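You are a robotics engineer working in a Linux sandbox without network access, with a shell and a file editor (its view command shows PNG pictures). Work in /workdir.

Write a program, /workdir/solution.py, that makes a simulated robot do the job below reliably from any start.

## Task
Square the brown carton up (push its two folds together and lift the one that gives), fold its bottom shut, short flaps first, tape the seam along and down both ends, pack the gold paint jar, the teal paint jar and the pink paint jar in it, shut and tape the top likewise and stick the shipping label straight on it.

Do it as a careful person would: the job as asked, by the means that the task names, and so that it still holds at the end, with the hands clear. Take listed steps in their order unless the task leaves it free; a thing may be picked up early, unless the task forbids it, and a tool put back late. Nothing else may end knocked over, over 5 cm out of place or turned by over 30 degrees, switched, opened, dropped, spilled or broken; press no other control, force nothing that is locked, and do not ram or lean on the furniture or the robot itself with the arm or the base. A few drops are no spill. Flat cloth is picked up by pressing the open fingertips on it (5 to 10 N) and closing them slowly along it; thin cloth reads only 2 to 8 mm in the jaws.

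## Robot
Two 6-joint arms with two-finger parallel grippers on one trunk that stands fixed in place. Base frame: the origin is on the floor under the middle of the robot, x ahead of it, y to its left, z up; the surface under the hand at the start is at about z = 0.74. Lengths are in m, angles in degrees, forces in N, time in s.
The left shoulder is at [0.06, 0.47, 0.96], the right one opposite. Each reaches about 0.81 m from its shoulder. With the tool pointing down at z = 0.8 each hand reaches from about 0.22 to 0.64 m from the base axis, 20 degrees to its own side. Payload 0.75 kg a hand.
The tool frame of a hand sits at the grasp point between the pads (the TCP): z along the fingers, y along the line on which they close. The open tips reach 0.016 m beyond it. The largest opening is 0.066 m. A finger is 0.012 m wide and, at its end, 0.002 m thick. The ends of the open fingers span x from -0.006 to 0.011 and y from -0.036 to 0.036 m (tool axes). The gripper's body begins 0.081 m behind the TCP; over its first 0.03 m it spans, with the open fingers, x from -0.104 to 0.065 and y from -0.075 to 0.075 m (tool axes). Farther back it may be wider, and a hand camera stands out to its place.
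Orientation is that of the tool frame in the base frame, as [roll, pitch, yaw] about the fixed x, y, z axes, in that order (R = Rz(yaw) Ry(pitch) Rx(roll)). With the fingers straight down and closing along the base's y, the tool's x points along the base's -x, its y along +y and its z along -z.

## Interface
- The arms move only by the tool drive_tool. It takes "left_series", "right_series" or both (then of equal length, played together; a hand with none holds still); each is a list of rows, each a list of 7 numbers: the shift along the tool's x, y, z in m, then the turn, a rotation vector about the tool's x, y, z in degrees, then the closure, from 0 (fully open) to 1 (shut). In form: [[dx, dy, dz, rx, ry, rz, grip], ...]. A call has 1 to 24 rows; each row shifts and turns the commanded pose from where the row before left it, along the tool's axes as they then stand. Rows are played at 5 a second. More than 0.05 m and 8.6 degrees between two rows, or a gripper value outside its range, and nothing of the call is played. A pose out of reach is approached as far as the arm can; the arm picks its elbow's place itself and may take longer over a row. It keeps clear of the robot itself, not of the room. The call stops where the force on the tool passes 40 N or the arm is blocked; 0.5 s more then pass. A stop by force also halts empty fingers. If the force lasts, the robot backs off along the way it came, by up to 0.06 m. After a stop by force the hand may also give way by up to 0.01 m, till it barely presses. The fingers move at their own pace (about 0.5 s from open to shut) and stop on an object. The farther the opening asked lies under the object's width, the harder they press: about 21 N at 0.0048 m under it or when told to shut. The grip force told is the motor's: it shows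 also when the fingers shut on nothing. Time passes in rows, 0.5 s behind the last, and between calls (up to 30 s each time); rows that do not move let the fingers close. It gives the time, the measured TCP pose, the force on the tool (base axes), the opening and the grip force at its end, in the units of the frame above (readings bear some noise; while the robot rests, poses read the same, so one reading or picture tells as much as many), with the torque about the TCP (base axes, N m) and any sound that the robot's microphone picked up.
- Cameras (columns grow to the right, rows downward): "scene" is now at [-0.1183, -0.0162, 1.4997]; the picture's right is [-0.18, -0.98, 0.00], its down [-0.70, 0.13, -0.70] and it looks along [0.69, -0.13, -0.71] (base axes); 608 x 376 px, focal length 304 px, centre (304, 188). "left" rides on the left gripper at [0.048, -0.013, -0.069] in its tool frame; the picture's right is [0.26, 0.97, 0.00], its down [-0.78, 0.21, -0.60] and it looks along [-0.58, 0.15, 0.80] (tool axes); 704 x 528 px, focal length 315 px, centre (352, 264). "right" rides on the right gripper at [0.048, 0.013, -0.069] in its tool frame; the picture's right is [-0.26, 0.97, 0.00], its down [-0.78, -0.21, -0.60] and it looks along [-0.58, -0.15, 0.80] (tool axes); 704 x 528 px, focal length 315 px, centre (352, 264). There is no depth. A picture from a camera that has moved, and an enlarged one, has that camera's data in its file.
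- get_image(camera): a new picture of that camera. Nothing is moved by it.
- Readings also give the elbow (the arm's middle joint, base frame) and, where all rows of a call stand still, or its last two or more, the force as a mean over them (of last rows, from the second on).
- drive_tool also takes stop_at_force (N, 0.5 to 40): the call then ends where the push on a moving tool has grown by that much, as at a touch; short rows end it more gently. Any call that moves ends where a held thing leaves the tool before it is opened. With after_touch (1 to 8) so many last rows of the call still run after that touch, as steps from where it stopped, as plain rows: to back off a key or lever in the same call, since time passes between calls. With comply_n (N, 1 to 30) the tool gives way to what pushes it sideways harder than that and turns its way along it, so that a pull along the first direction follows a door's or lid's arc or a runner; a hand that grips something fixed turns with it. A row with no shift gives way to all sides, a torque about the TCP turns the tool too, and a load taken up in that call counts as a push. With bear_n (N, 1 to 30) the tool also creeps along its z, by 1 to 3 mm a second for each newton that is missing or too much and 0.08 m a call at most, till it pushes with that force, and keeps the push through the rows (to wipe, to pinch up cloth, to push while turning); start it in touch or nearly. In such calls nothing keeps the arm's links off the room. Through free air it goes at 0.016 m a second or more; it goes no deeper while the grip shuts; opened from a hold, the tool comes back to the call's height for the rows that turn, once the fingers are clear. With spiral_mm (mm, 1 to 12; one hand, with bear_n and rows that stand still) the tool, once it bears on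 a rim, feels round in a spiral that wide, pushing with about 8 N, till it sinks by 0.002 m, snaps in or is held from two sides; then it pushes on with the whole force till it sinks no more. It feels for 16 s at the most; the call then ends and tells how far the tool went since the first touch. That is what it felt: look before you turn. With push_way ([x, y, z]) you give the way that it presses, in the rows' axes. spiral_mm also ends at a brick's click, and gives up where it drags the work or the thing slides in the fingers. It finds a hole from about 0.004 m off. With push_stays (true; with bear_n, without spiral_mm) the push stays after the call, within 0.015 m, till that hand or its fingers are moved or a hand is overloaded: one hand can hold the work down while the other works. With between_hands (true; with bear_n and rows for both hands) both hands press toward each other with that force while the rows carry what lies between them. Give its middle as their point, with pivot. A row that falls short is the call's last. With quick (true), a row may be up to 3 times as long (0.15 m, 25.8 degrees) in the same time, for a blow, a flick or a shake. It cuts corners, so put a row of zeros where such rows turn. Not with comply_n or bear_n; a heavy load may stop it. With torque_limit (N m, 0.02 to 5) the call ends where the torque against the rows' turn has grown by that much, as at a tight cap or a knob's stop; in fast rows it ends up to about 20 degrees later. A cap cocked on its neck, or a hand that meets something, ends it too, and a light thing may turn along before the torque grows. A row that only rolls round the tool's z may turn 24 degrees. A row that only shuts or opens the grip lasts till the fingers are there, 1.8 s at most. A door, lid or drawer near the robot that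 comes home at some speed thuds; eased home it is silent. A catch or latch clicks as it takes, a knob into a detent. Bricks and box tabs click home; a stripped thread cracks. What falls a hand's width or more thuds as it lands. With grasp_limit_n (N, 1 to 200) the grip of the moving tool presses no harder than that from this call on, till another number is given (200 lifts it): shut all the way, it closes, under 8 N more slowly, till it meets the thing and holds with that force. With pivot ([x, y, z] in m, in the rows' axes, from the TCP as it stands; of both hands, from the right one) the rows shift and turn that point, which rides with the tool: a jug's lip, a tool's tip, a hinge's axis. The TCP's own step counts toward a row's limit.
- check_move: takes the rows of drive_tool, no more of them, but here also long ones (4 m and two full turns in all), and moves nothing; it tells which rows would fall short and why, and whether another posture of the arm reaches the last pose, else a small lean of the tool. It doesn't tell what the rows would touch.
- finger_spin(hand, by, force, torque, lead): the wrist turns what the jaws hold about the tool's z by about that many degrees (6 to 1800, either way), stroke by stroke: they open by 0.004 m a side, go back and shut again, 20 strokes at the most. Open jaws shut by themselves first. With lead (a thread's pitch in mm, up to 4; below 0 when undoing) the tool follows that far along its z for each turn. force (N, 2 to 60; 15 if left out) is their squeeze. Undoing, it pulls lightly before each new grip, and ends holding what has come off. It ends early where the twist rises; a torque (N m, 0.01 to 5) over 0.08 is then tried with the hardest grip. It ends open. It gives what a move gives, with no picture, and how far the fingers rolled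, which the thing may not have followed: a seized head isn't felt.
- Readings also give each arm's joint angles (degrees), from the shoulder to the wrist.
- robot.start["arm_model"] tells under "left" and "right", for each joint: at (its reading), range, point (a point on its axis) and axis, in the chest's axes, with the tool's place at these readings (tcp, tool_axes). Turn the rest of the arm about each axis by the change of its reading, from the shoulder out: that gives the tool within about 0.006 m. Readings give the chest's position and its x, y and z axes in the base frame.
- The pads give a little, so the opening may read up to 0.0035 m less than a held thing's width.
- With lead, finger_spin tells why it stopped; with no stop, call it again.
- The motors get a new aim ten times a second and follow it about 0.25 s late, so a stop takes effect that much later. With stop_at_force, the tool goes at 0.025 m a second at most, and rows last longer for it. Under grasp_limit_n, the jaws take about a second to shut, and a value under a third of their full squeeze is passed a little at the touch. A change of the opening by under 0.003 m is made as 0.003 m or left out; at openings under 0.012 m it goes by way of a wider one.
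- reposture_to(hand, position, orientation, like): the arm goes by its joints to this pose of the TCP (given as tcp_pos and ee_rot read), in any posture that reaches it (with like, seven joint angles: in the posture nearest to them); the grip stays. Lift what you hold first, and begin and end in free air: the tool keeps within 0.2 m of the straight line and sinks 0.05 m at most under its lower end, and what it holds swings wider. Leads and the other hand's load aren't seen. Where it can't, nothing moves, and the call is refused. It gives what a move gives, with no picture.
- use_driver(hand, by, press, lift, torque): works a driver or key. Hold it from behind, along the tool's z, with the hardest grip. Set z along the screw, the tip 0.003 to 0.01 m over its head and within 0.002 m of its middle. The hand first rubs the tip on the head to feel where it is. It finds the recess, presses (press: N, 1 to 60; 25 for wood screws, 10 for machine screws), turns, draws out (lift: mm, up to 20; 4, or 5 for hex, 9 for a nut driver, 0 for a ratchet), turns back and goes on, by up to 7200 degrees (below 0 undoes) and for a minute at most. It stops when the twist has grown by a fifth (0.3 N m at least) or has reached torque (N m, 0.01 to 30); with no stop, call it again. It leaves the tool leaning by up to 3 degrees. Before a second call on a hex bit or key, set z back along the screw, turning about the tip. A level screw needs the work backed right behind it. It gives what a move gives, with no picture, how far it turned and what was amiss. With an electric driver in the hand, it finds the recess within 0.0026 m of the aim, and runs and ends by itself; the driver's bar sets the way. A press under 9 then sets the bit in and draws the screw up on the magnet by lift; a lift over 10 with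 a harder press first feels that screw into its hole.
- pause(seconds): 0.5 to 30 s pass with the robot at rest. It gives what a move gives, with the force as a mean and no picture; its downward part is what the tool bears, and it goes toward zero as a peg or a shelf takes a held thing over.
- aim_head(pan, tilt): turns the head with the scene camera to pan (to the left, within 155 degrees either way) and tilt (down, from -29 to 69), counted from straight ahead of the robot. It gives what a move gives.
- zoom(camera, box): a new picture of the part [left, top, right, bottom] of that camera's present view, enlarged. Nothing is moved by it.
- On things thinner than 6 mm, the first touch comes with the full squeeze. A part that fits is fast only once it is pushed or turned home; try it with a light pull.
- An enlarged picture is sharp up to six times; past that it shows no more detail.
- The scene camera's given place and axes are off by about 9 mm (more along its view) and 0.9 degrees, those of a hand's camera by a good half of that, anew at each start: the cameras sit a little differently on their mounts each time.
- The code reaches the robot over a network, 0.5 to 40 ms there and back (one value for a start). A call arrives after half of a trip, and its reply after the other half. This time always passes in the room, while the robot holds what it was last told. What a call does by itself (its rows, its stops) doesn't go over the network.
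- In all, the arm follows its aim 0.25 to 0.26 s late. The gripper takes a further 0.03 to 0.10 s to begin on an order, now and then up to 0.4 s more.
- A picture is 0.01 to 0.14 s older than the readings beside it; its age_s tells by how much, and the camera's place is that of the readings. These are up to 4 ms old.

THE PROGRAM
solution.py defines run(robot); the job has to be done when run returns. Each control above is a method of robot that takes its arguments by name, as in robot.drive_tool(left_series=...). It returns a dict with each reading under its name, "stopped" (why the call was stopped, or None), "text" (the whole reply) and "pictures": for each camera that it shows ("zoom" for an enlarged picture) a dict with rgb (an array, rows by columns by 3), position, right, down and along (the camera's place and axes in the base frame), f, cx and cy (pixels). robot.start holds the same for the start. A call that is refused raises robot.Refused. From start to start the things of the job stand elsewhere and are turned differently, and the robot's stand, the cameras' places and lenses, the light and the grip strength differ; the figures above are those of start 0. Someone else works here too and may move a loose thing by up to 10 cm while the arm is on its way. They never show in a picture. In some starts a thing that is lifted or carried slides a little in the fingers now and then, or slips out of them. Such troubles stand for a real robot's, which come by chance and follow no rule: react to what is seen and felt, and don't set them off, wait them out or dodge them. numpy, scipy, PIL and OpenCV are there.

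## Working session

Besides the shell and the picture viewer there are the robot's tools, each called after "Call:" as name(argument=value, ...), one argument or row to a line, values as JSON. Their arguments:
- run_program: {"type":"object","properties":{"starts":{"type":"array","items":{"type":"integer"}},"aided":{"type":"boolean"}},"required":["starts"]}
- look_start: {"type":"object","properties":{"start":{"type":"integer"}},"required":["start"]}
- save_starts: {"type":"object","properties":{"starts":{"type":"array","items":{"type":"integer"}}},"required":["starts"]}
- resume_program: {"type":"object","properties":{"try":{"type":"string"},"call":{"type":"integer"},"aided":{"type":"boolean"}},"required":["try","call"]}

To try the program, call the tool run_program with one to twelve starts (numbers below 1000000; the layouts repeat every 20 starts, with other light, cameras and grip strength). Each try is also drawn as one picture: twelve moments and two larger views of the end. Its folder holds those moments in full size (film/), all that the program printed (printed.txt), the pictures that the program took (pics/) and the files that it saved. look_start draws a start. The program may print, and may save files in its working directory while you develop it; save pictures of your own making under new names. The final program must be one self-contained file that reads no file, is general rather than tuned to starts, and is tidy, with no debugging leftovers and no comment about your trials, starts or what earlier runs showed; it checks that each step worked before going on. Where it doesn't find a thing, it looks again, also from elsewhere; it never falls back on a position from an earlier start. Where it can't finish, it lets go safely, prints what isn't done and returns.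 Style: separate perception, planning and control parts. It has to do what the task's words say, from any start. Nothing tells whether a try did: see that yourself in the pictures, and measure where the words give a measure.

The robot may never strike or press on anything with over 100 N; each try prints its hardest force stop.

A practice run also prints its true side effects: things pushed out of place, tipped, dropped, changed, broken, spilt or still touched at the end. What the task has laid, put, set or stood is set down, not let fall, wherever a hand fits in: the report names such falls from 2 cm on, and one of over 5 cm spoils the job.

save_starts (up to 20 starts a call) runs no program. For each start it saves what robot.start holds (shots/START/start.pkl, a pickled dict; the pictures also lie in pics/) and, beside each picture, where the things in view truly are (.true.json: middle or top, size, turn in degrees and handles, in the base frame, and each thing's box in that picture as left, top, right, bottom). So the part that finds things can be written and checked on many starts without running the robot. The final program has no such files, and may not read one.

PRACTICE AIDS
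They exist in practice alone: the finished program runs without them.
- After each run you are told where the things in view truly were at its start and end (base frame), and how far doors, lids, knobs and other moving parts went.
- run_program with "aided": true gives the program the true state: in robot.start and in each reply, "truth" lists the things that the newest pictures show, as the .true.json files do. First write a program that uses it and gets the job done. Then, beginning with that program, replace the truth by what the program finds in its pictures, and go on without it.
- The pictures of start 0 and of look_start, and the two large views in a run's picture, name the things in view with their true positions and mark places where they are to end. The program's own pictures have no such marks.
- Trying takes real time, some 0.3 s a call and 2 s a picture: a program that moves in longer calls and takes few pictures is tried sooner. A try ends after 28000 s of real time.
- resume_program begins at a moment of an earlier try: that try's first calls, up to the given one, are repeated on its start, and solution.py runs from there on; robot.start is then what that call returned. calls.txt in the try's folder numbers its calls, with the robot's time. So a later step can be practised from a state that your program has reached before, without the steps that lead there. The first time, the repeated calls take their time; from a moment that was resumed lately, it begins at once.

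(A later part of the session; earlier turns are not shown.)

```bash
cd /workdir; cat src/d_plan.py
```

```text
# =====================================================================================================
# Planning
# =====================================================================================================

DOWN = axes(-UP, y=(0, 1, 0))
FINGERTIP = vec(0.002, 0, 0.016)


def aimed(azimuth, tilt):
    """Fingers down, and tilted to point toward the azimuth."""
    return rz(azimuth) @ ry(-tilt) @ DOWN


def tip_at(point, R):
    """The tool's pose that puts the middle of the fingertips at the point."""
    return Pose(np.asarray(point) - R @ FINGERTIP, R)


def bearing(hand, point):
    return atan(*(point - shoulder(hand))[1::-1])


def stretch(hand, pose):
    return norm(pose @ (0, 0, -HAND) - shoulder(hand))


def eased(hand, pose, limit, pivot=FINGERTIP):
    """The pose, leant about a point of the tool toward the shoulder as far as the arm's reach needs it."""
    point = pose @ pivot
    axis = unit(np.cross(pose @ (0, 0, -HAND) - point, shoulder(hand) - point))
    leant = (Pose(point, turn(degrees * axis) @ pose.R) @ Pose(-pivot) for degrees in range(46))
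    return next((each for each in leant if stretch(hand, each) < limit), pose)


# ----- where the hands go at the carton ---------------------------------------------------------------

# A hand's tilt at a fold, and whether its long camera stalk points away from the robot (1) or toward it (-1).
OPENING_STANCES = {"left": (36, -1), "right": (33, 1)}
LEANING_SKEW, HELD_SKEW, HANGING_SKEW, SQUARE_SKEW = 37.0, 15.0, 28.0, 6.0
OVERBENT_SKEWS = (-65.0, -73.0, -80.0)


def at_fold(floor, hand, y, z, stance):
    """The shut fingers beside the lying carton, their thin edge along its fold."""
    tilt, facing = stance
    return floor @ tip_at((0, y, z), axes((0, -SIDE[hand] * sin(tilt), -cos(tilt)), x=(-facing, 0, 0)))


def fold_y(hand):
    return LENGTH / 2 if hand == "left" else -LENGTH / 2 - WIDTH


def beside_fold(floor, hand, gap, z, stances=OPENING_STANCES):
    return at_fold(floor, hand, fold_y(hand) + SIDE[hand] * gap, z, stances[hand])


def on_arc(floor, angle, push=0.0, inward=0.0, z=0.007):
    """The right hand in the fold that rises."""
    radius = WIDTH - inward
    return at_fold(floor, "right", -LENGTH / 2 - 0.002 - radius * cos(angle) + push, z + radius * sin(angle),
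                   OPENING_STANCES["right"])


def raising(floor, angle, along, z=0.0):
    """The left hand in its fold, which it lifts along the wall's slope."""
    point = LENGTH / 2 + 0.0015 - along * cos(angle) + 0.002 * sin(angle), z + along * sin(angle)
    return at_fold(floor, "left", *point, (np.interp(along, (0, 0.015, 0.035, 0.06), (36, 42, 50, 58)), -1))


def pinch(carton, hand, out, back=0.0, tilt=None, slant=0.0, aside=0.0, deep=0.02):
    """The grip on the edge of a short flap that is bent out. The hand tilts outward and slants along the edge."""
    s, tilt = SIDE[hand], out if tilt is None else tilt
    edge = carton.hinge("short", hand) @ Pose((0, 0, 0), rx(-out)) @ Pose((s * aside, 0, FLAP), rx(out - tilt))
    z = vec(-s * sin(slant), 0, -cos(slant))
    return edge @ Pose((deep - back) * z, axes(z, y=(0, s, 0)))


def by_short_flap(carton, hand, out, back=0.0, tilt=None):
    """The grip by which the standing carton is carried."""
    return pinch(carton, hand, out, back, tilt, slant=0 if hand == "left" else -18)


def shoving(lying, by, up=0.0):
    """The open jaws against the edge of the lying carton's upper flap."""
    edge = lying.pose @ (0, WIDTH / 2 * cos(lying.skew) - 0.018, DEPTH / 2 + FLAP + 0.012 - by)
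    return tip_at(edge + up * UP, aimed(lying.heading, 8))


def shoved(lying, by):
    return lying.but(x=lying.x + by * cos(lying.heading), y=lying.y + by * sin(lying.heading))


def standing_up(lying, standing):
    """The left hand's ways to the lying carton's near flap and round with it. Its grip takes out some skew."""
    def grip(carton, out, back=0.0):
        return pinch(carton, "left", out, back, slant=44, aside=0.027, deep=0.028)

    cartons = turning(lying.but(skew=min(lying.skew, HELD_SKEW)), standing)
    outward = 0.008 * lying.hinge("short", "left").R[:, 1] * lying.is_tube
    return ([Pose(grip(lying, 0, back).p + outward + up * UP, grip(cartons[0], 0).R) for back, up in ((0.075, 0.01), (0.06, 0), (0, 0))],
            [grip(carton, 1.5 * k).shifted(0, 0, up) for k, (carton, up) in
             enumerate(zip(cartons, (0.01, 0.025, 0.03, 0.03, 0.03, 0.03, 0.022)))])


def turning(first, last, count=6):
    return [first.toward(last, k / count) for k in range(count + 1)]


PUSHING_GAP = 0.045


def astride(carton, hand, y, z, lean=0.0):
    """The open jaws astride a short wall and its flap; the hand's cameras stay above the long flaps."""
    return carton.hinge("short", hand) @ tip_at((-0.018, y, z), rx(-lean) @ axes((-sin(12), 0, -cos(12)), x=(1, 0, 0)))


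def push_short(carton, hand, angle, up=0.0, lean=23.0):
    """The outer finger's pad on a short flap that is folded in by the angle. The pad keeps the walls from giving way."""
    pad = rx(angle) @ (0, CARD / 2, 0.05)
    return astride(carton, hand, pad[1] - PUSHING_GAP / 2 * cos(lean), pad[2] + PUSHING_GAP / 2 * sin(lean) + up, lean)


HOLD_AT, HOLDING_GAP = -0.045, 0.048


def on_seam(carton, across, z):
    """The left hand over the seam, its jaws across it."""
    rim = carton.rim
    R = eased("left", tip_at(rim @ (HOLD_AT, 0, -0.013), aimed(rim.yaw - 22, 30)), 0.575).R
    return tip_at(rim @ (HOLD_AT, across, z), R)


def push_long(carton, hand, angle, up=0.0):
    """The outer finger's pad on a long flap that is folded in by the angle; the inner finger stays above both flaps."""
    hinge = carton.hinge("long", hand)
    if hand == "left":
        R, along, gap = turn(-30 * hinge.R[:, 0]) @ on_seam(carton, 0, 0).R, HOLD_AT + 0.01, FULL_OPENING
    else:
        R, along, gap = hinge.R @ rz(28) @ axes((0, -sin(41), -cos(41)), x=(1, 0, 0)), -HOLD_AT - 0.04, HOLDING_GAP
    pad = hinge @ (rx(angle) @ (along, CARD / 2, np.interp(angle, (0, 50), (0.057, 0.052))) + up * UP)
    return tip_at(pad - np.sign(R[:, 1] @ hinge.R[:, 1]) * R[:, 1] * gap / 2, R)


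def beside_seam(carton, along, across, z):
    """The left hand on its flap, leaning out of the tape gun's way."""
    return carton.rim @ tip_at((along, across, z), rx(-45) @ aimed(0, 10))


HUG_LIFT = 0.028


def hug(carton, hand, slope, gap, lift=0.0):
    """The shut fingers on a short wall, for the quarter turn from upside down to lying; half way they slope so far down.

    They bear near the edge that ends on top, so that the carton's own weight turns it the right way.
    """
    out, down = vec(-SIDE[hand], 0, 0), unit((0, -1, 1))
    R = axes(down * sin(slope) - out * cos(slope), x=down + out)
    point = out * (LENGTH / 2 + CARD + gap) + (0, 0.048, 0)
    return (carton.pose @ Pose(point - R @ (-0.006, 0, 0.016), R)).shifted(0, 0, lift)


# ----- the jars ---------------------------------------------------------------------------------------

JAR_GRIP = 0.061
# Where each jar is let down and where it ends, along and across the seam, and the hand's azimuth and tilt.
BERTHS = (((0, 0.036), (-0.002, 0.053), 0, 15), ((0, -0.036), (-0.002, -0.053), 180, 15), ((0.024, 0), (0.006, 0), 180, 8))


def jar_grip(foot, azimuth, tilt, up=0.0):
    return Pose(foot + (JAR_GRIP + up) * UP, aimed(azimuth, tilt))


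def tilt_for(hand, *feet):
    """The least tilt with which the hand reaches jars at these places."""
    return min(range(0, 46, 5), key=lambda tilt: max(
        0.575, *(stretch(hand, jar_grip(foot, bearing(hand, foot), tilt, up)) for foot in feet for up in (0, 0.09))))


def in_berth(carton, berth, spot, up):
    floor = carton.pose @ (*spot, 0)
    return jar_grip(vec(*floor[:2], TABLE + CARD), carton.heading + berth[2], berth[3], up)


# ----- the tape gun -----------------------------------------------------------------------------------

def gun_pickup(gun, askew=16):
    """The ways down to the handle, up with the gun on its nose, and round till its roll faces the work.

    The hand keeps askew to the arm by that much, so that the wrist is never straight.
    """
    grip = gun @ TAKING_GRIP.p
    yaw = max(gun.yaw, bearing("right", grip) + askew)

    def at(pitch, swing=0.0, up=0.0, lag=0.0):
        nose = rz(yaw + swing) @ ry(pitch) @ (vec(0.012, 0.0315, -GUN_AXIS_HEIGHT) - TAKING_GRIP.p)
        return Pose((*grip[:2], TABLE - nose[2] + up), rz(yaw + swing) @ ry(lag) @ TAKING_GRIP.R)

    return ([at(0, up=0.065), at(0)], [at(pitch, pitch / 2) for pitch in (10, 20, 30, 34)],
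            [at(pitch, swing, up, pitch - 26) for pitch, swing, up in
             ((50, 35, 0.05), (65, 70, 0.1), (65, 100, 0.14), (65, 130, 0.14))])


def roller_at(carton, along, z, lean, across=0.0):
    """The gun's frame with the roller over the seam; the handle leans toward the robot."""
    return carton.rim @ Pose((along, across + 0.004, z), ry(-lean) @ np.column_stack([(0, 0, -1), (1, 0, 0), (0, -1, 0)]))


def taping(carton, grip, *point):
    """The right hand that holds the gun so; at full stretch the robot would take its own friction for a collision."""
    return eased("right", roller_at(carton, *point) @ grip, 0.57, grip.inverse().p)


def far_wall_lookout(carton):
    """From here the right hand's camera sees the wall that the head does not."""
    return carton.rim @ Pose((0.22, -0.07, 0.1), aimed(150, 0))


TAPE_ROUTE = ((0.17, 0.03, -10), (0.15, -0.025, -25), (0.11, -0.025, -25), (0.1, 0.035, 8), (0.1, 0.01, 8),
              (-0.095, 0.01, 8), (-0.145, 0.025, 50), (-0.145, -0.015, 68), (-0.12, -0.045, 66), (-0.16, 0.06, 15))


# ----- the label --------------------------------------------------------------------------------------

def label_grip(label, tilt, along=0.0, up=0.0, azimuth=0.0):
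    """The jaws above and below the label's near end, the hand's long camera stalk to the left."""
    R = rz(azimuth) @ ry(tilt) @ axes((1, 0, 0), y=-UP)
    return label @ tip_at((LABEL_PINCH + along, 0, up), R)


def label_place(carton):
    """On the left half of the top, lying along the seam."""
    return carton.rim @ Pose((0, 0.031, 0.002))


def label_shown(carton):
    """Held so far aside, the hanging label shows against the carton's top when seen from the head."""
    return label_place(carton).shifted(-0.045, 0, 0)


def label_pinch(place, along=0.017, up=0.07):
    return place @ Pose((LABEL_PINCH + along, 0, up))


def laying(place, correction, azimuth, along=0.017, up=0.07):
    """The hand that holds the label over its place; it tilts more as it comes down."""
    return label_grip(label_pinch(place, along, up) @ correction, 20 - 80 * up, -LABEL_PINCH, 0, azimuth)


def on_label(label, along, across, z):
    return label @ tip_at((along, across, z), rz(135) @ aimed(0, 25))


# ----- room to move -----------------------------------------------------------------------------------

# Balls (x, y, z, radius) that fill a hand, in its tool frame, and the tape gun, in its own.
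HAND_BALLS = np.array([(0, 0.057, -0.092, 0.02), (0, -0.057, -0.092, 0.02), (0, 0.025, -0.098, 0.028),
                       (0, -0.025, -0.098, 0.028), (-0.082, 0, -0.108, 0.03), (-0.045, 0, -0.11, 0.026),
                       (-0.03, 0.04, -0.1, 0.022), (-0.03, -0.04, -0.1, 0.022),
                       (0.052, 0.013, -0.072, 0.014), (0.052, -0.013, -0.072, 0.014), (0, 0, -0.14, 0.035),
                       (0, 0, -0.2, 0.045), (0.002, 0, -0.045, 0.022), (0.002, 0, -0.015, 0.012), (0.002, 0, 0.01, 0.004)])
GUN_BALLS = np.array([(-0.108 + 0.028 * cos(a), 0.06 + 0.028 * sin(a), 0, 0.031) for a in range(0, 360, 60)]
                     + [(x, 0.033, 0, 0.019) for x in (-0.18, -0.23, -0.275)] + [(0, 0, z, 0.015) for z in (-0.015, 0.015)])


def balls_at(pose, balls):
    return np.column_stack([pose @ balls[:, :3], balls[:, 3]])


def arm_balls(hand, pose, joints):
    """The hand and the forearm."""
    wrist = pose @ (0, 0, -HAND)
    elbow = shoulder(hand) + rz(-SIDE[hand] * joints[0]) @ ry(joints[1] + ELBOW_OFFSET) @ UP * UPPER_ARM
    forearm = [(*(wrist + share * (elbow - wrist)), 0.035) for share in (0.25, 0.5)]
    return np.vstack([balls_at(pose, HAND_BALLS), forearm])


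def carton_balls(carton):
    corners = carton.shape[:, [0, 1, 4, 5]]
    points = np.concatenate([corners, (corners + corners[:, [2, 3, 0, 1]]) / 2]).reshape(-1, 3)
    return np.column_stack([points, np.zeros(len(points))])


def shortfall(have, comfortable):
    return np.maximum(0.0, 1 - have / comfortable) ** 2


class Room:
    """What stands about on the table, as columns, and how hard it makes a move."""

    CELL, CORNER, CELLS = 0.008, vec(0.0, -0.9, TABLE), (110, 230, 40)

    def __init__(self, shape, table_edge):
        self.table_edge = table_edge
        heights = np.zeros(self.CELLS[:2], np.float32)
        for part in sorted(shape, key=lambda part: part[:, 2].max()):
            corners = np.int32((part[:, 1::-1] - self.CORNER[1::-1]) / self.CELL * 16)
            cv2.fillConvexPoly(heights, cv2.convexHull(corners), part[:, 2].max() - TABLE, cv2.LINE_8, 4)
        solid = np.arange(self.CELLS[2]) * self.CELL < heights[..., None]
        self.distance = (ndimage.distance_transform_edt(~solid) - ndimage.distance_transform_edt(solid)) * self.CELL

    def gap(self, balls, plate_factor=1.0):
        """The least gap to anything; that to the robot's own base plate counts with a factor."""
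        things = ndimage.map_coordinates(self.distance, ((balls[:, :3] - self.CORNER) / self.CELL).T, order=1, mode="nearest")
        beyond = balls[:, [0, 2]] - (PLATE_FRONT, PLATE_TOP)
        plate = np.linalg.norm(np.maximum(beyond, 0), axis=1) + np.minimum(beyond.max(1), 0)
        return np.minimum(things - balls[:, 3], plate_factor * (plate - balls[:, 3])).min()

    def carton_strain(self, *cartons):
        """About 1 where the carton touches something or comes near to falling off the table."""
        return max(shortfall(self.gap(carton_balls(carton), 0.5), 0.018) + shortfall(carton.x - self.table_edge - 0.065, 0.025)
                   for carton in cartons)

    def strain(self, hand, poses, grip=None, comfortable=0.025):
        """About 1 where the arm, going through the poses, touches something or is at the end of its reach or a joint."""
        options = postures(hand, poses)
        balls = [arm_balls(hand, pose, joints) for pose, joints in zip(poses, options[0])]
        balls += [balls_at(pose @ grip.inverse(), GUN_BALLS) for pose in poses if grip is not None]
        return (shortfall(self.gap(np.vstack(balls), 2), comfortable)
                + shortfall(0.602 - max(stretch(hand, pose) for pose in poses), 0.025)
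                + shortfall(max(map(joint_spare, options)), 12) + shortfall(least_bend(options[0]), 15))

    def both(self, way):
        return sum(self.strain(hand, way(hand)) for hand in HANDS)


def easiest(strain, usual, steps):
    """The numbers near the usual ones with the least strain."""
    def score(x):
        return -strain(x) - 0.004 * np.sum(((x - usual) / steps) ** 2)

    best, top = climb(score, usual, steps, 2)
    if top > -0.15:
        return best
    scattered = usual + steps * np.random.default_rng(0).uniform(-3.5, 3.5, (60 * len(usual), len(usual)))
    fits = [(best, top)] + [climb(score, start, steps, 2) for start in sorted(scattered, key=score)[-2:]]
    return max(fits, key=lambda result: result[1])[0]


# ----- the ways to and from the work ------------------------------------------------------------------

CLEAR_HEIGHT = 1.03
PARKED = vec(-45, -20, 85)


def raised(hand, joints):
    """The joints that hold the hand as these do, but above everything on the table."""
    pose = tool_at(hand, joints)
    balls = balls_at(pose, HAND_BALLS)
    pose = pose.shifted(0, 0, max(0.0, CLEAR_HEIGHT - (balls[:, 2] - balls[:, 3]).min()))
    wrist = pose @ (0, 0, -HAND) - shoulder(hand)
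    excess = norm(wrist[:2]) - np.sqrt(0.575 ** 2 - wrist[2] ** 2)
    pose = pose.shifted(-unit(wrist * (1, 1, 0)) * max(0.0, excess))
    return np.clip(joints_near(hand, pose, joints), JOINT_RANGE[:, 0] + 3, JOINT_RANGE[:, 1] - 3)


def lookout(hand):
    """From here the hand's camera overlooks its half of the table."""
    return Pose((0.28, 0.25 * SIDE[hand], 1.12), DOWN)


def way_out(hand, joints):
    """Up, and out to the side, where the arm hides nothing."""
    up = raised(hand, joints)
    return [up, np.r_[PARKED, up[3:]]]


def rows_between(hand, first, last, pace):
    """How many rows it takes to turn the joints evenly from the first to the last."""
    poses = [tool_at(hand, first + k / 8 * (last - first)) for k in range(9)]
    steps = [before.inverse() @ after for before, after in zip(poses, poses[1:])]
    return int(max(np.abs(last - first).max() / 9, *(8 * max(norm(s.p) / 0.042, norm(turn_of(s.R)) / 7.5) for s in steps)) / pace) + 1


def posture_for(hand, path):
    """Joints for the first pose from which the path can be played, with the forearm twisted little if that will do."""
    return max(postures(hand, between(path)), key=lambda joints: min(joint_spare(joints), 20) - abs(joints[0, 3]) / 30)[0]


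def way_in(hand, path):
    """From the side to the first pose of a path."""
    joints = posture_for(hand, path)
    return way_out(hand, joints)[::-1] + [joints]


# ----- the places at which the work is done -----------------------------------------------------------

def plan_parking(room, bare, foot):
    """The nearest spot out of the work's way for a jar; bare tells how much of a spot's ground is bare table."""
    spots = [vec(x, y, TABLE) for x in np.arange(room.table_edge + 0.06, 0.5, 0.02) for y in np.arange(0.3, 0.8, 0.02)]
    free = [spot for spot in spots if room.gap(np.array([(*spot[:2], TABLE + 0.03, 0)])) > 0.075 and bare(spot) > 0.9]
    return min(free, key=lambda spot: norm(spot - foot) + abs(spot[0] - 0.36), default=None)


def reaching_strain(room, lying):
    way = standing_up(lying, lying)[0]
    return room.carton_strain(lying) + room.strain("left", way + [way[1].toward(way[2], 0.6)])


def plan_shove(room, lying):
    """How far the lying carton is pushed away from the robot for the hand to get at it, and the strain with that."""
    strains = {by: reaching_strain(room, shoved(lying, by)) + 0.1 * (by > 0) + by for by in (0, 0.02, 0.035, 0.05)}
    return min(strains.items(), key=lambda item: item[1])


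def opening_strain(room, flat, along):
    floor = flat.floor @ Pose((along, 0, 0))
    ways = {"left": [beside_fold(floor, "left", 0.018, 0), raising(floor, 80, 0.035), raising(floor, 115, 0.06)],
            "right": [beside_fold(floor, "right", 0.018, 0), on_arc(floor, 60), on_arc(floor, 115)]}
    return (room.carton_strain(flat, flat.skewed(-26.0)) + room.both(ways.get) + shortfall(0.045 - abs(along), 0.035)
            + plan_shove(room, flat.skewed(LEANING_SKEW))[1])


def plan_opening(room, flat):
    """Where the flat carton is opened, which is where it lies if that will do, and how far along the folds."""
    along = easiest(lambda x: opening_strain(room, flat, x[0]), vec(0), vec(0.01))[0]
    here = opening_strain(room, flat, along)
    if here < 0.25:
        return flat, along
    usual = vec(np.clip(flat.x, 0.38, 0.43), max(flat.y, -0.19), -5, 0)
    best = easiest(lambda x: opening_strain(room, flat.at(x), x[3]), usual, vec(0.02, 0.04, 8, 0.015))
    return (flat, along) if here < opening_strain(room, flat.at(best), best[3]) + 0.1 else (flat.at(best), best[3])


def sliding_strain(room, flat, goal, stances, along):
    floors = [carton.floor @ Pose((along, 0, 0)) for carton in (flat, goal)]
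    return shortfall(0.1 - abs(along), 0.04) + room.both(
        lambda hand: [beside_fold(floor, hand, 0.016, 0, stances) for floor in floors])


def plan_sliding(room, flat, goal):
    """The two hands' stances, and their place along the folds."""
    def plan(x, facing):
        return {"left": (x[0], facing), "right": (x[1], 1)}, x[2]

    plans = [plan(easiest(lambda x: sliding_strain(room, flat, goal, *plan(x, facing)), vec(22, 22, 0), vec(5, 5, 0.02)), facing)
             for facing in (1, -1)]
    return min(plans, key=lambda each: round(sliding_strain(room, flat, goal, *each), 1))


def carrying_strain(room, carton):
    return room.both(lambda hand: [by_short_flap(carton, hand, 10, 0.045)])


def standing_strain(room, lying, standing):
    return (room.carton_strain(*turning(lying, standing, 3)[1:]) + room.strain("left", standing_up(lying, standing)[1])
            + carrying_strain(room, standing) + (0 if lying.is_tube else packing_strain(room, standing)))


def plan_standing(room, lying):
    """Where the lying carton is stood up."""
    standing = lying.but(roll=STANDING, skew=HANGING_SKEW if lying.is_tube else 0.0)
    usual = vec(0.36, -0.02, 25) if lying.is_tube else vec(0.37, 0.03, 10)
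    return standing.at(easiest(lambda x: standing_strain(room, lying, standing.at(x)), usual, vec(0.015, 0.03, 6)))


def plan_overbending(room, carton, skew):
    """Where the carton is bent to that skew."""
    bent = carton.but(skew=skew)
    return bent.at(easiest(lambda x: room.carton_strain(bent.at(x)) + carrying_strain(room, bent.at(x)),
                           vec(0.37, -0.05, 25 + skew / 2), vec(0.015, 0.03, 6)))


def taping_strain(room, carton):
    shut = carton.but(flaps=FLAPS_SHUT)
    left = [push_long(carton, "left", -18, 0.045), push_long(carton, "left", 66), on_seam(shut, 0, -0.013),
            beside_seam(shut, 0, 0.05, 0)]
    right = [push_long(carton, "right", -18, 0.045), push_long(carton, "right", 58)]
    return (room.carton_strain(carton) + room.strain("left", left) + room.strain("right", right)
            + room.strain("right", [roller_at(shut, *point) @ SWUNG_GRIP for point in TAPE_ROUTE], SWUNG_GRIP)
            + carrying_strain(room, carton)
            + room.both(lambda hand: [push_short(carton, hand, -15, 0.04), push_short(carton, hand, 115)])
            + room.both(lambda hand: [astride(carton, hand, -0.015, z) for z in (0.055, -0.025)]))


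def hug_strain(room, first, last, slopes):
    way = turning(first, last, 4)
    return room.carton_strain(*way) + sum(
        room.strain(hand, [hug(step, hand, slope, gap, lift) for step, gap, lift in
                           zip(way, (0.035, 0, 0, 0, 0.035), (0, HUG_LIFT, HUG_LIFT, HUG_LIFT, 0))])
        for hand, slope in zip(HANDS, slopes))


def lying_after(taped):
    """The carton with its taped end up, told from its open end."""
    return taped.but(roll=UPSIDE_DOWN, flaps=FLAPS_OPEN, other_flaps=FLAPS_SHUT)


def plan_taping(room, carton):
    """Where the standing carton is shut and taped."""
    def strain(x):
        tipping = room.both(lambda hand: [hug(lying_after(carton.at(x)), hand, 42, 0.035)])
        return taping_strain(room, carton.at(x)) + (tipping if carton.is_tube else 0)

    return carton.at(easiest(strain, vec(0.385, -0.11, 52), vec(0.015, 0.03, 5)))


def packing_strain(room, carton):
    return sum(room.strain("left", [in_berth(carton, berth, berth[0], 0.19), in_berth(carton, berth, berth[1], 0)])
               for berth in BERTHS)


def plan_jar_azimuth(room, carton, berth, foot):
    """The hand's azimuth at the jar, from which it gets to the berth within its joints' range."""
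    def strain(azimuth):
        way = [jar_grip(foot, azimuth, berth[3], up) for up in (0, 0.19)] + [in_berth(carton, berth, berth[0], 0.19)]
        return room.strain("left", between(way, 0.1, 30)) + 0.05 * (wrap(azimuth - carton.heading - berth[2]) / 180) ** 2

    return min(range(-180, 180, 15), key=strain)


def plan_hug(room, carton):
    """Where the upside-down carton is laid on its side, and the two hands' slopes for it."""
    lying = carton.but(roll=LYING)

    def strain(x):
        return hug_strain(room, carton, lying.at(x), x[3:]) + reaching_strain(room, lying.at(x))

    best = max((easiest(strain, vec(0.4, -0.03, 10, slope, 42), vec(0.015, 0.04, 8, 3, 3)) for slope in (32, 48)),
               key=lambda x: -strain(x))
    return lying.at(best), dict(zip(HANDS, best[3:]))


def label_route(label, carton, tilt, azimuth):
    taking = ((0.03, 0.06), (0.03, 0.012), (-0.045, 0), (0.02, 0), (-0.06, 0.03), (-0.11, 0.05), (-0.11, 0.11))
    return ([label_grip(label, tilt, *point, azimuth) for point in taking]
            + [laying(label_shown(carton), Pose((0, 0, 0)), azimuth), label_grip(label_place(carton), 20, 0, 0, azimuth)])


def plan_label(room, label, carton):
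    """The hand's tilt and azimuth for taking the label."""
    return easiest(lambda x: room.strain("left", label_route(label, carton, *x)[:-1], comfortable=0.02), vec(15, 0), vec(3, 4))
```

```bash
cd /workdir; cat src/f_job.py | head -340
```

```text
# =====================================================================================================
# The job
# =====================================================================================================

ATTEMPTS = 4


def seen(thing, name):
    if thing is None:
        raise Trouble(f"the {name} is not to be seen")
    return thing


def require(condition, complaint):
    if not condition:
        raise Trouble(complaint)


def is_near(carton, other):
    return norm(carton.p - other.p) < 0.015 and abs(carton.heading - other.heading) < 6


class Job:
    """Each step begins and ends with the arms parked, looks before it acts and checks what came of it."""

    def __init__(self, robot):
        self.arms, self.eyes = Arms(robot), Eyes(robot)
        self.carton = Carton(0.35, -0.1, roll=LYING, skew=FLAT_SKEW)
        self.jars, self.packed, self.overbends = {}, [], list(OVERBENT_SKEWS)
        self.gun = self.gun_home = self.grip = self.jar_home = self.label = self.overview = None
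        self.furniture, self.table_edge, self.gun_drift = [], 0.0, np.zeros(3)

    def steps(self):
        return [("look over the table", self.survey),
                *((f"move the {colour} jar aside", self.clear_jar, colour) for colour in JARS),
                ("open the carton", self.open_carton),
                ("stand the carton up", self.stand_up),
                ("square the carton", self.set_square),
                ("fold the bottom's short flaps", self.fold_shorts),
                ("shut and tape the bottom", self.shut_and_tape),
                ("tip the carton on its side", self.tip_over),
                ("stand the carton on its bottom", self.stand_up),
                *((f"pack the {colour} jar", self.pack_jar, colour) for colour in JARS),
                ("set the carton for taping", self.set_square),
                ("fold the top's short flaps", self.fold_shorts),
                ("shut and tape the top", self.shut_and_tape),
                ("stick the label on", self.stick_label),
                ("leave the tape gun in its place", self.tidy_gun)]

    # ----- looking ------------------------------------------------------------------------------------

    def room(self, *more):
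        jars = [part for colour, jar in self.jars.items() if colour not in self.packed for part in placed(jar, JAR)]
        shape = self.furniture + placed(self.label, FEEDER) + placed(self.gun or self.gun_home, GUN) + jars + list(more)
        return Room(shape, self.table_edge)

    def find(self, name, finder, radius, near):
        """Looks with the head and, if that won't do, with each hand that has nothing else to do."""
        found = self.eyes.find(finder, radius, near)
        for hand in self.arms.parked():
            if found is None:
                self.arms.approach(OPEN, **{hand: [lookout(hand)]})
                found = finder(self.eyes.from_hand(hand))
                self.arms.park(hand)
        return seen(found, name)

    def see_carton(self, *others):
        """Finds the carton, in the state that it should be in or with one of these changes."""
        states = dict.fromkeys([self.carton, *(self.carton.but(**changes) for changes in others)])
        self.carton = self.find("carton", lambda view: find_carton(view, *states), 0.27, self.carton.p)
        return self.carton

    def glimpse_carton(self):
        """With the hands over it. Gives the view too."""
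        view = self.eyes.close_up(self.carton.p, 0.27)
        return fit_carton(view, view.evidence("brown"), self.carton)[0], view

    def carton_stayed(self):
        carton, view = self.glimpse_carton()
        require(is_near(carton, self.carton), "the carton was moved")
        return view

    def see_jar(self, colour):
        near = self.jars[colour].p if colour in self.jars else None
        self.jars[colour] = self.find(f"{colour} jar", lambda view: find_jar(view, colour), 0.16, near)
        return self.jars[colour].p

    def see_gun(self):
        self.gun = self.find("tape gun", find_gun, 0.25, self.gun and self.gun.p)
        return self.gun

    def see_grip(self):
        tool = self.arms.pose("right")
        view = self.eyes.close_up(tool @ SWUNG_GRIP.inverse() @ (-0.1, 0.03, 0), 0.17)
        self.grip = seen(find_grip(view, tool), "tape gun in the hand")

    def see_label(self):
        near = self.label and self.label.p
        self.label = self.find("label on its feeder", lambda view: find_label(view, FEEDER_TOP, near=near), 0.14, near)
        return self.label

    def survey(self):
        self.arms.park()
        ahead = self.eyes.calibrate()
        self.overview = self.eyes.wide(30, 55)
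        self.table_edge = find_table_edge(ahead)
        leaflet = find_leaflet(ahead, self.table_edge)
        self.furniture = cloths(self.overview) + (placed(leaflet, LEAFLET_BULK) if leaflet else [])
        for colour in JARS:
            if (jar := find_jar(ahead, colour)) is not None:
                self.jars[colour] = jar
        self.label, self.gun = find_label(ahead, FEEDER_TOP), find_gun(ahead)
        self.see_label()
        self.gun_home = self.see_gun()

    # ----- the jars -----------------------------------------------------------------------------------

    def take_jar(self, colour, grip, later):
        """Takes the jar by its lid; grip gives the hand's pose for a jar's foot and a height above it."""
        arms, foot = self.arms, self.jars[colour].p
        arms.approach(OPEN, left=[grip(foot, 0.1), grip(foot, 0), *later])
        arms.move(left=grip(foot, 0.04))
        arms.settle("left")
        jar = find_jar(self.eyes.past_open_fingers(arms.pose("left")), colour, foot)
        require(jar is not None and norm(jar.p - foot) < 0.04, "the jar was moved")
        foot = jar.p
        arms.move(left=[grip(foot, 0.04), grip(foot, 0.03), grip(foot, 0), SHUT, SHUT], step=0.015)
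        arms.hold("left", "jar")
        self.jar_home = grip(foot, 0)
        return foot

    def clear_jar(self, colour):
        foot = self.see_jar(colour)
        if foot[1] > 0.3:
            return
        spot = seen(plan_parking(self.room(), lambda point: bare_table(self.overview, point), foot), "free place for a jar")
        tilt = tilt_for("left", foot, spot)

        def grip(place, up):
            return jar_grip(place, bearing("left", place), tilt, up)

        foot = self.take_jar(colour, grip, [grip(spot, 0)])
        self.arms.move(left=[grip(foot, 0.085), grip(spot, 0.085)])
        self.jars[colour] = Pose(spot)
        self.set_jar_down(grip(spot, 0))
        self.arms.park("left")

    def set_jar_down(self, grip):
        self.arms.move(left=grip.shifted(0, 0, 0.02))
        self.arms.move(left=[grip.shifted(0, 0, -0.003), OPEN, OPEN, grip.shifted(0, 0, 0.05)], step=0.01)

    def pack_jar(self, colour):
        carton, foot, berth = self.see_carton(), self.see_jar(colour), BERTHS[len(self.packed)]
        require(norm((foot - carton.p)[:2]) > 0.09, "the jar is in the carton, but not in its place")
        entry, end = berth[:2]
        azimuth = plan_jar_azimuth(self.room(), carton, berth, foot)

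        def grip(place, up):
            return jar_grip(place, azimuth, berth[3], up)

        way = [grip(foot, 0.19), in_berth(carton, berth, entry, 0.19)]
        self.take_jar(colour, grip, way)
        self.arms.move(left=way)
        self.arms.settle("left")
        hanging = way[-1].p - (JAR_GRIP + 0.004) * UP
        miss = seen(find_carried_jar(self.carton_stayed(), colour, hanging), "jar in the hand") - hanging
        aim = carton.at(carton.place - 0.85 * miss)
        self.arms.move(left=[in_berth(aim, berth, entry, up) for up in (0.17, 0.035)], step=0.02)
        self.arms.move(left=[in_berth(aim, berth, spot, 0.011) for spot in (entry, end)], step=0.006)
        self.arms.move(left=[in_berth(aim, berth, end, -0.002), closure(0.058)], step=0.004)
        self.arms.move(left=[in_berth(aim, berth, spot, up) for spot, up in ((end, 0.036), (entry, 0.056), (entry, 0.16))],
                       step=0.015)
        require(lies_in(self.eyes.from_hand("left"), colour, carton), "the jar is not in the carton")
        self.packed.append(colour)
        self.arms.park("left")

    # ----- squaring the carton up ---------------------------------------------------------------------

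    def clamp_folds(self, floor, stances):
        """Puts the shut fingers against both folds. Gives, for each hand, the carton's floor as that hand feels it."""
        arms = self.arms

        def beside(z, floors):
            return both(lambda hand: beside_fold(floors[hand], hand, 0.018, z[hand] if isinstance(z, dict) else z, stances))

        floors = both(lambda hand: floor)
        arms.approach(SHUT, **both(lambda hand: [beside(z, floors)[hand] for z in (0.07, 0)]))
        self.carton_stayed()
        arms.move(**beside(0.022, floors))
        arms.settle(*HANDS)
        arms.move(**beside(0.012, floors))
        arms.feel(0.035, left=-UP, right=-UP)
        floors = both(lambda hand: floor.shifted(0, 0, arms.tip(hand)[2] - TABLE))
        require(all(abs(each.p[2] - TABLE) < 0.018 for each in floors.values()), "a hand came down on something")
        arms.move(**beside({"left": 0.0005, "right": 0.0065}, floors), step=0.005)
        arms.feel(0.04, together=True, **both(lambda hand: -SIDE[hand] * floor.R[:, 1]))
        return both(lambda hand: floors[hand] @ Pose(
            (0, (floor.inverse() @ arms.tip(hand))[1] - fold_y(hand) - SIDE[hand] * 0.0013, 0)))

    def slide_flat(self, room, flat, goal):
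        stances, along = plan_sliding(room, flat, goal)
        self.clamp_folds(flat.floor @ Pose((along, 0, 0)), stances)
        held = both(lambda hand: flat.floor.inverse() @ self.arms.want(hand).shifted(0, 0, 0.001))
        self.carton = goal
        self.arms.move(**both(lambda hand: [step.floor @ held[hand] for step in turning(flat, goal)]), step=0.012, swing=3)
        self.arms.move(**both(lambda hand: [goal.floor @ held[hand].shifted(0, SIDE[hand] * 0.02, up) for up in (0, 0.04)]))
        self.arms.park()
        require(norm(self.see_carton().p - goal.p) < 0.03, "the carton did not slide along")

    def prise(self, floor, height, force):
        """Pushes the right fold at that height and lifts it. Gives the height and the push with which it gave, or None."""
        arms, z, push = self.arms, height, 0.01

        def span():
            return norm(arms.tip("left") - arms.tip("right"))

        for _ in range(4):
            arms.move(right=[on_arc(floor, 0, y, z=z + up) for y, up in ((-0.012, 0.004), (-0.012, 0), (0.006, 0))], step=0.005)
            miss = (floor.inverse() @ arms.tip("right"))[2] - height
            if abs(miss) < 0.0005:
                break
            z -= 0.7 * miss
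        while True:
            arms.move(right=on_arc(floor, 0, push, z=z + 0.015), step=0.004)
            missing = force + arms.force("right") @ floor.R[:, 1]
            if missing < 2 or push > 0.04:
                break
            push += np.clip(missing / 2000, 0.002, 0.006)
        flat = span()
        arms.move(right=[on_arc(floor, 14, push - 0.001, z=z), on_arc(floor, 23, push - 0.006, z=z)], step=0.008)
        if flat - span() > 0.003:
            return z, push
        arms.move(right=[on_arc(floor, 14, push - 0.006, z=z), on_arc(floor, 4, 0.004, z=z)], step=0.008)
        return None

    def open_carton(self):
        """Slides the flat carton to where both hands get at it, pushes its folds together and bends it past square."""
        arms, room = self.arms, self.room()
        if self.see_carton({"skew": FLAT_SKEW}).skew < 50:
            return
        goal, along = plan_opening(room, self.carton)
        if goal is not self.carton:
            self.slide_flat(room, self.carton, goal)
        flat = self.carton
        floors = self.clamp_folds(flat.floor @ Pose((along, 0, 0)), OPENING_STANCES)
        arms.move(left=beside_fold(floors["left"], "left", 0, -0.0005))
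        tries = (self.prise(floors["right"], height, force) for height, force in
                 ((0.007, 22), (0.0083, 22), (0.0057, 22), (0.0043, 22), (0.0075, 28), (0.0095, 28), (0.005, 28)))
        z, push = seen(next(filter(None, tries), None), "fold that gives")

        def right(*points):
            return [on_arc(floors["right"], *point, z=z) for point in points]

        def left(*points):
            return [raising(floors["left"], *point) for point in points]

        arms.move(right=right((32, push / 2), (45, 0.007), (58, 0.005, 0.002), (66, 0.003, 0.003), (80, 0.002, 0.003)), step=0.008)
        arms.move(left=left((80, 0.015), (80, 0.035), (80, 0.06)), step=0.006)
        arms.move(left=left((92, 0.06), (104, 0.06), (115, 0.06), (104, 0.045), (92, 0.02), (80, 0)),
                  right=right(*((angle, 0.002, 0.004) for angle in (92, 104, 115, 104, 92, 80))), step=0.008)
        arms.move(right=right((66, 0.002, 0.003), (58, 0, 0.002), (50, -0.004), (50, -0.03)), step=0.008)
        arms.move(left=beside_fold(floors["left"], "left", 0.025, 0.02))
        arms.park()
        self.carton = flat.skewed(LEANING_SKEW)
        require(abs(self.see_carton().skew) < 50, "the carton fell flat again")

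    def shove(self, lying, by):
        arms, hand = self.arms, "left" if lying.y > 0 else "right"
        way = [shoving(lying, *point) for point in ((-0.02, 0.05), (-0.02,), (by,), (by - 0.02,), (by - 0.02, 0.05))]
        arms.approach(OPEN, **{hand: way})
        self.carton_stayed()
        self.carton = shoved(lying, by)
        arms.move(**{hand: way}, step=0.012)
        arms.park(hand)
        return self.see_carton()

    def stand_up(self):
        arms, room, lying = self.arms, self.room(), self.see_carton({"roll": LYING})
        if lying.roll == STANDING:
            return
        by, _ = plan_shove(room, lying)
        lying = self.shove(lying, by) if by else lying
        standing = plan_standing(room, lying)
        way_to, way_round = standing_up(lying, standing)
        arms.approach(OPEN, left=way_to + way_round)
        arms.move(left=way_to[1])
        arms.settle("left")
        self.carton_stayed()
        arms.move(left=[way_to[2], SHUT, SHUT, *way_round[:2]], step=0.01, swing=5)
        arms.hold("left", "carton")
        self.carton = standing
        arms.move(left=way_round[2:], step=0.012, swing=5)
        arms.feel(0.05, left=-UP)
        arms.move(left=[OPEN, OPEN, arms.want("left").shifted(0, 0, 0.055)], step=0.012)
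        arms.park("left")
        require(self.see_carton({"roll": LYING}).roll == STANDING, "the carton does not stand")

    def set_square(self):
        """Holds the standing carton by its short flaps, bends out what skew it has and carries it to where it is taped."""
        arms, carton, room = self.arms, self.see_carton(), self.room()
        goal = plan_taping(room, carton.but(skew=0.0) if carton.may_shear else carton)
        way = turning(carton, goal, 4)
        if carton.skew > SQUARE_SKEW and self.overbends:
            overbent = plan_overbending(room, carton, self.overbends[0])
            way = turning(carton, overbent) + turning(overbent, goal)

        def held(hand):
            return [by_short_flap(step, hand, 10).shifted(0, 0, 0.004) for step in way] + [by_short_flap(goal, hand, 7)]

        arms.approach(OPEN, **both(lambda hand: [by_short_flap(carton, hand, 7, 0.06, 10), *held(hand)]))
        arms.move(**both(lambda hand: by_short_flap(carton, hand, 7, 0.045, 10)))
        arms.settle(*HANDS)
        self.carton_stayed()
        arms.move(**both(lambda hand: [by_short_flap(carton, hand, 7, 0, 10), SHUT, SHUT]), step=0.01)
        for hand in HANDS:
            arms.hold(hand, "carton")
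        arms.move(**both(held), step=0.012, swing=4)
        del self.overbends[:1]
        arms.move(**both(lambda hand: [OPEN, OPEN, by_short_flap(goal, hand, 7, 0.06, 10)]), step=0.012)
        arms.park()
        self.carton = goal
        skew = self.see_carton().skew
        require(abs(skew) <= SQUARE_SKEW * (1 if skew > 0 and self.overbends else 2), "the carton is not square")

    def tip_over(self):
        """A quarter turn between the fingertips of both hands."""
        arms, first = self.arms, self.see_carton({"roll": UPSIDE_DOWN})
        if first.roll == LYING:
            return
        last, slopes = plan_hug(self.room(), first)
        gaps = both(lambda hand: 0.0)

        def hugging(*points):
            return both(lambda hand: [hug(carton, hand, slopes[hand], gaps[hand] + gap, lift) for carton, gap, lift in points])

        way = [(step, -0.002, HUG_LIFT) for step in turning(first, last)]
        arms.approach(SHUT, **hugging((first, 0.04, 0.08), *way))
        arms.move(**hugging((first, 0.04, 0), (first, 0.018, 0)))
        arms.settle(*HANDS)
        self.carton_stayed()
```

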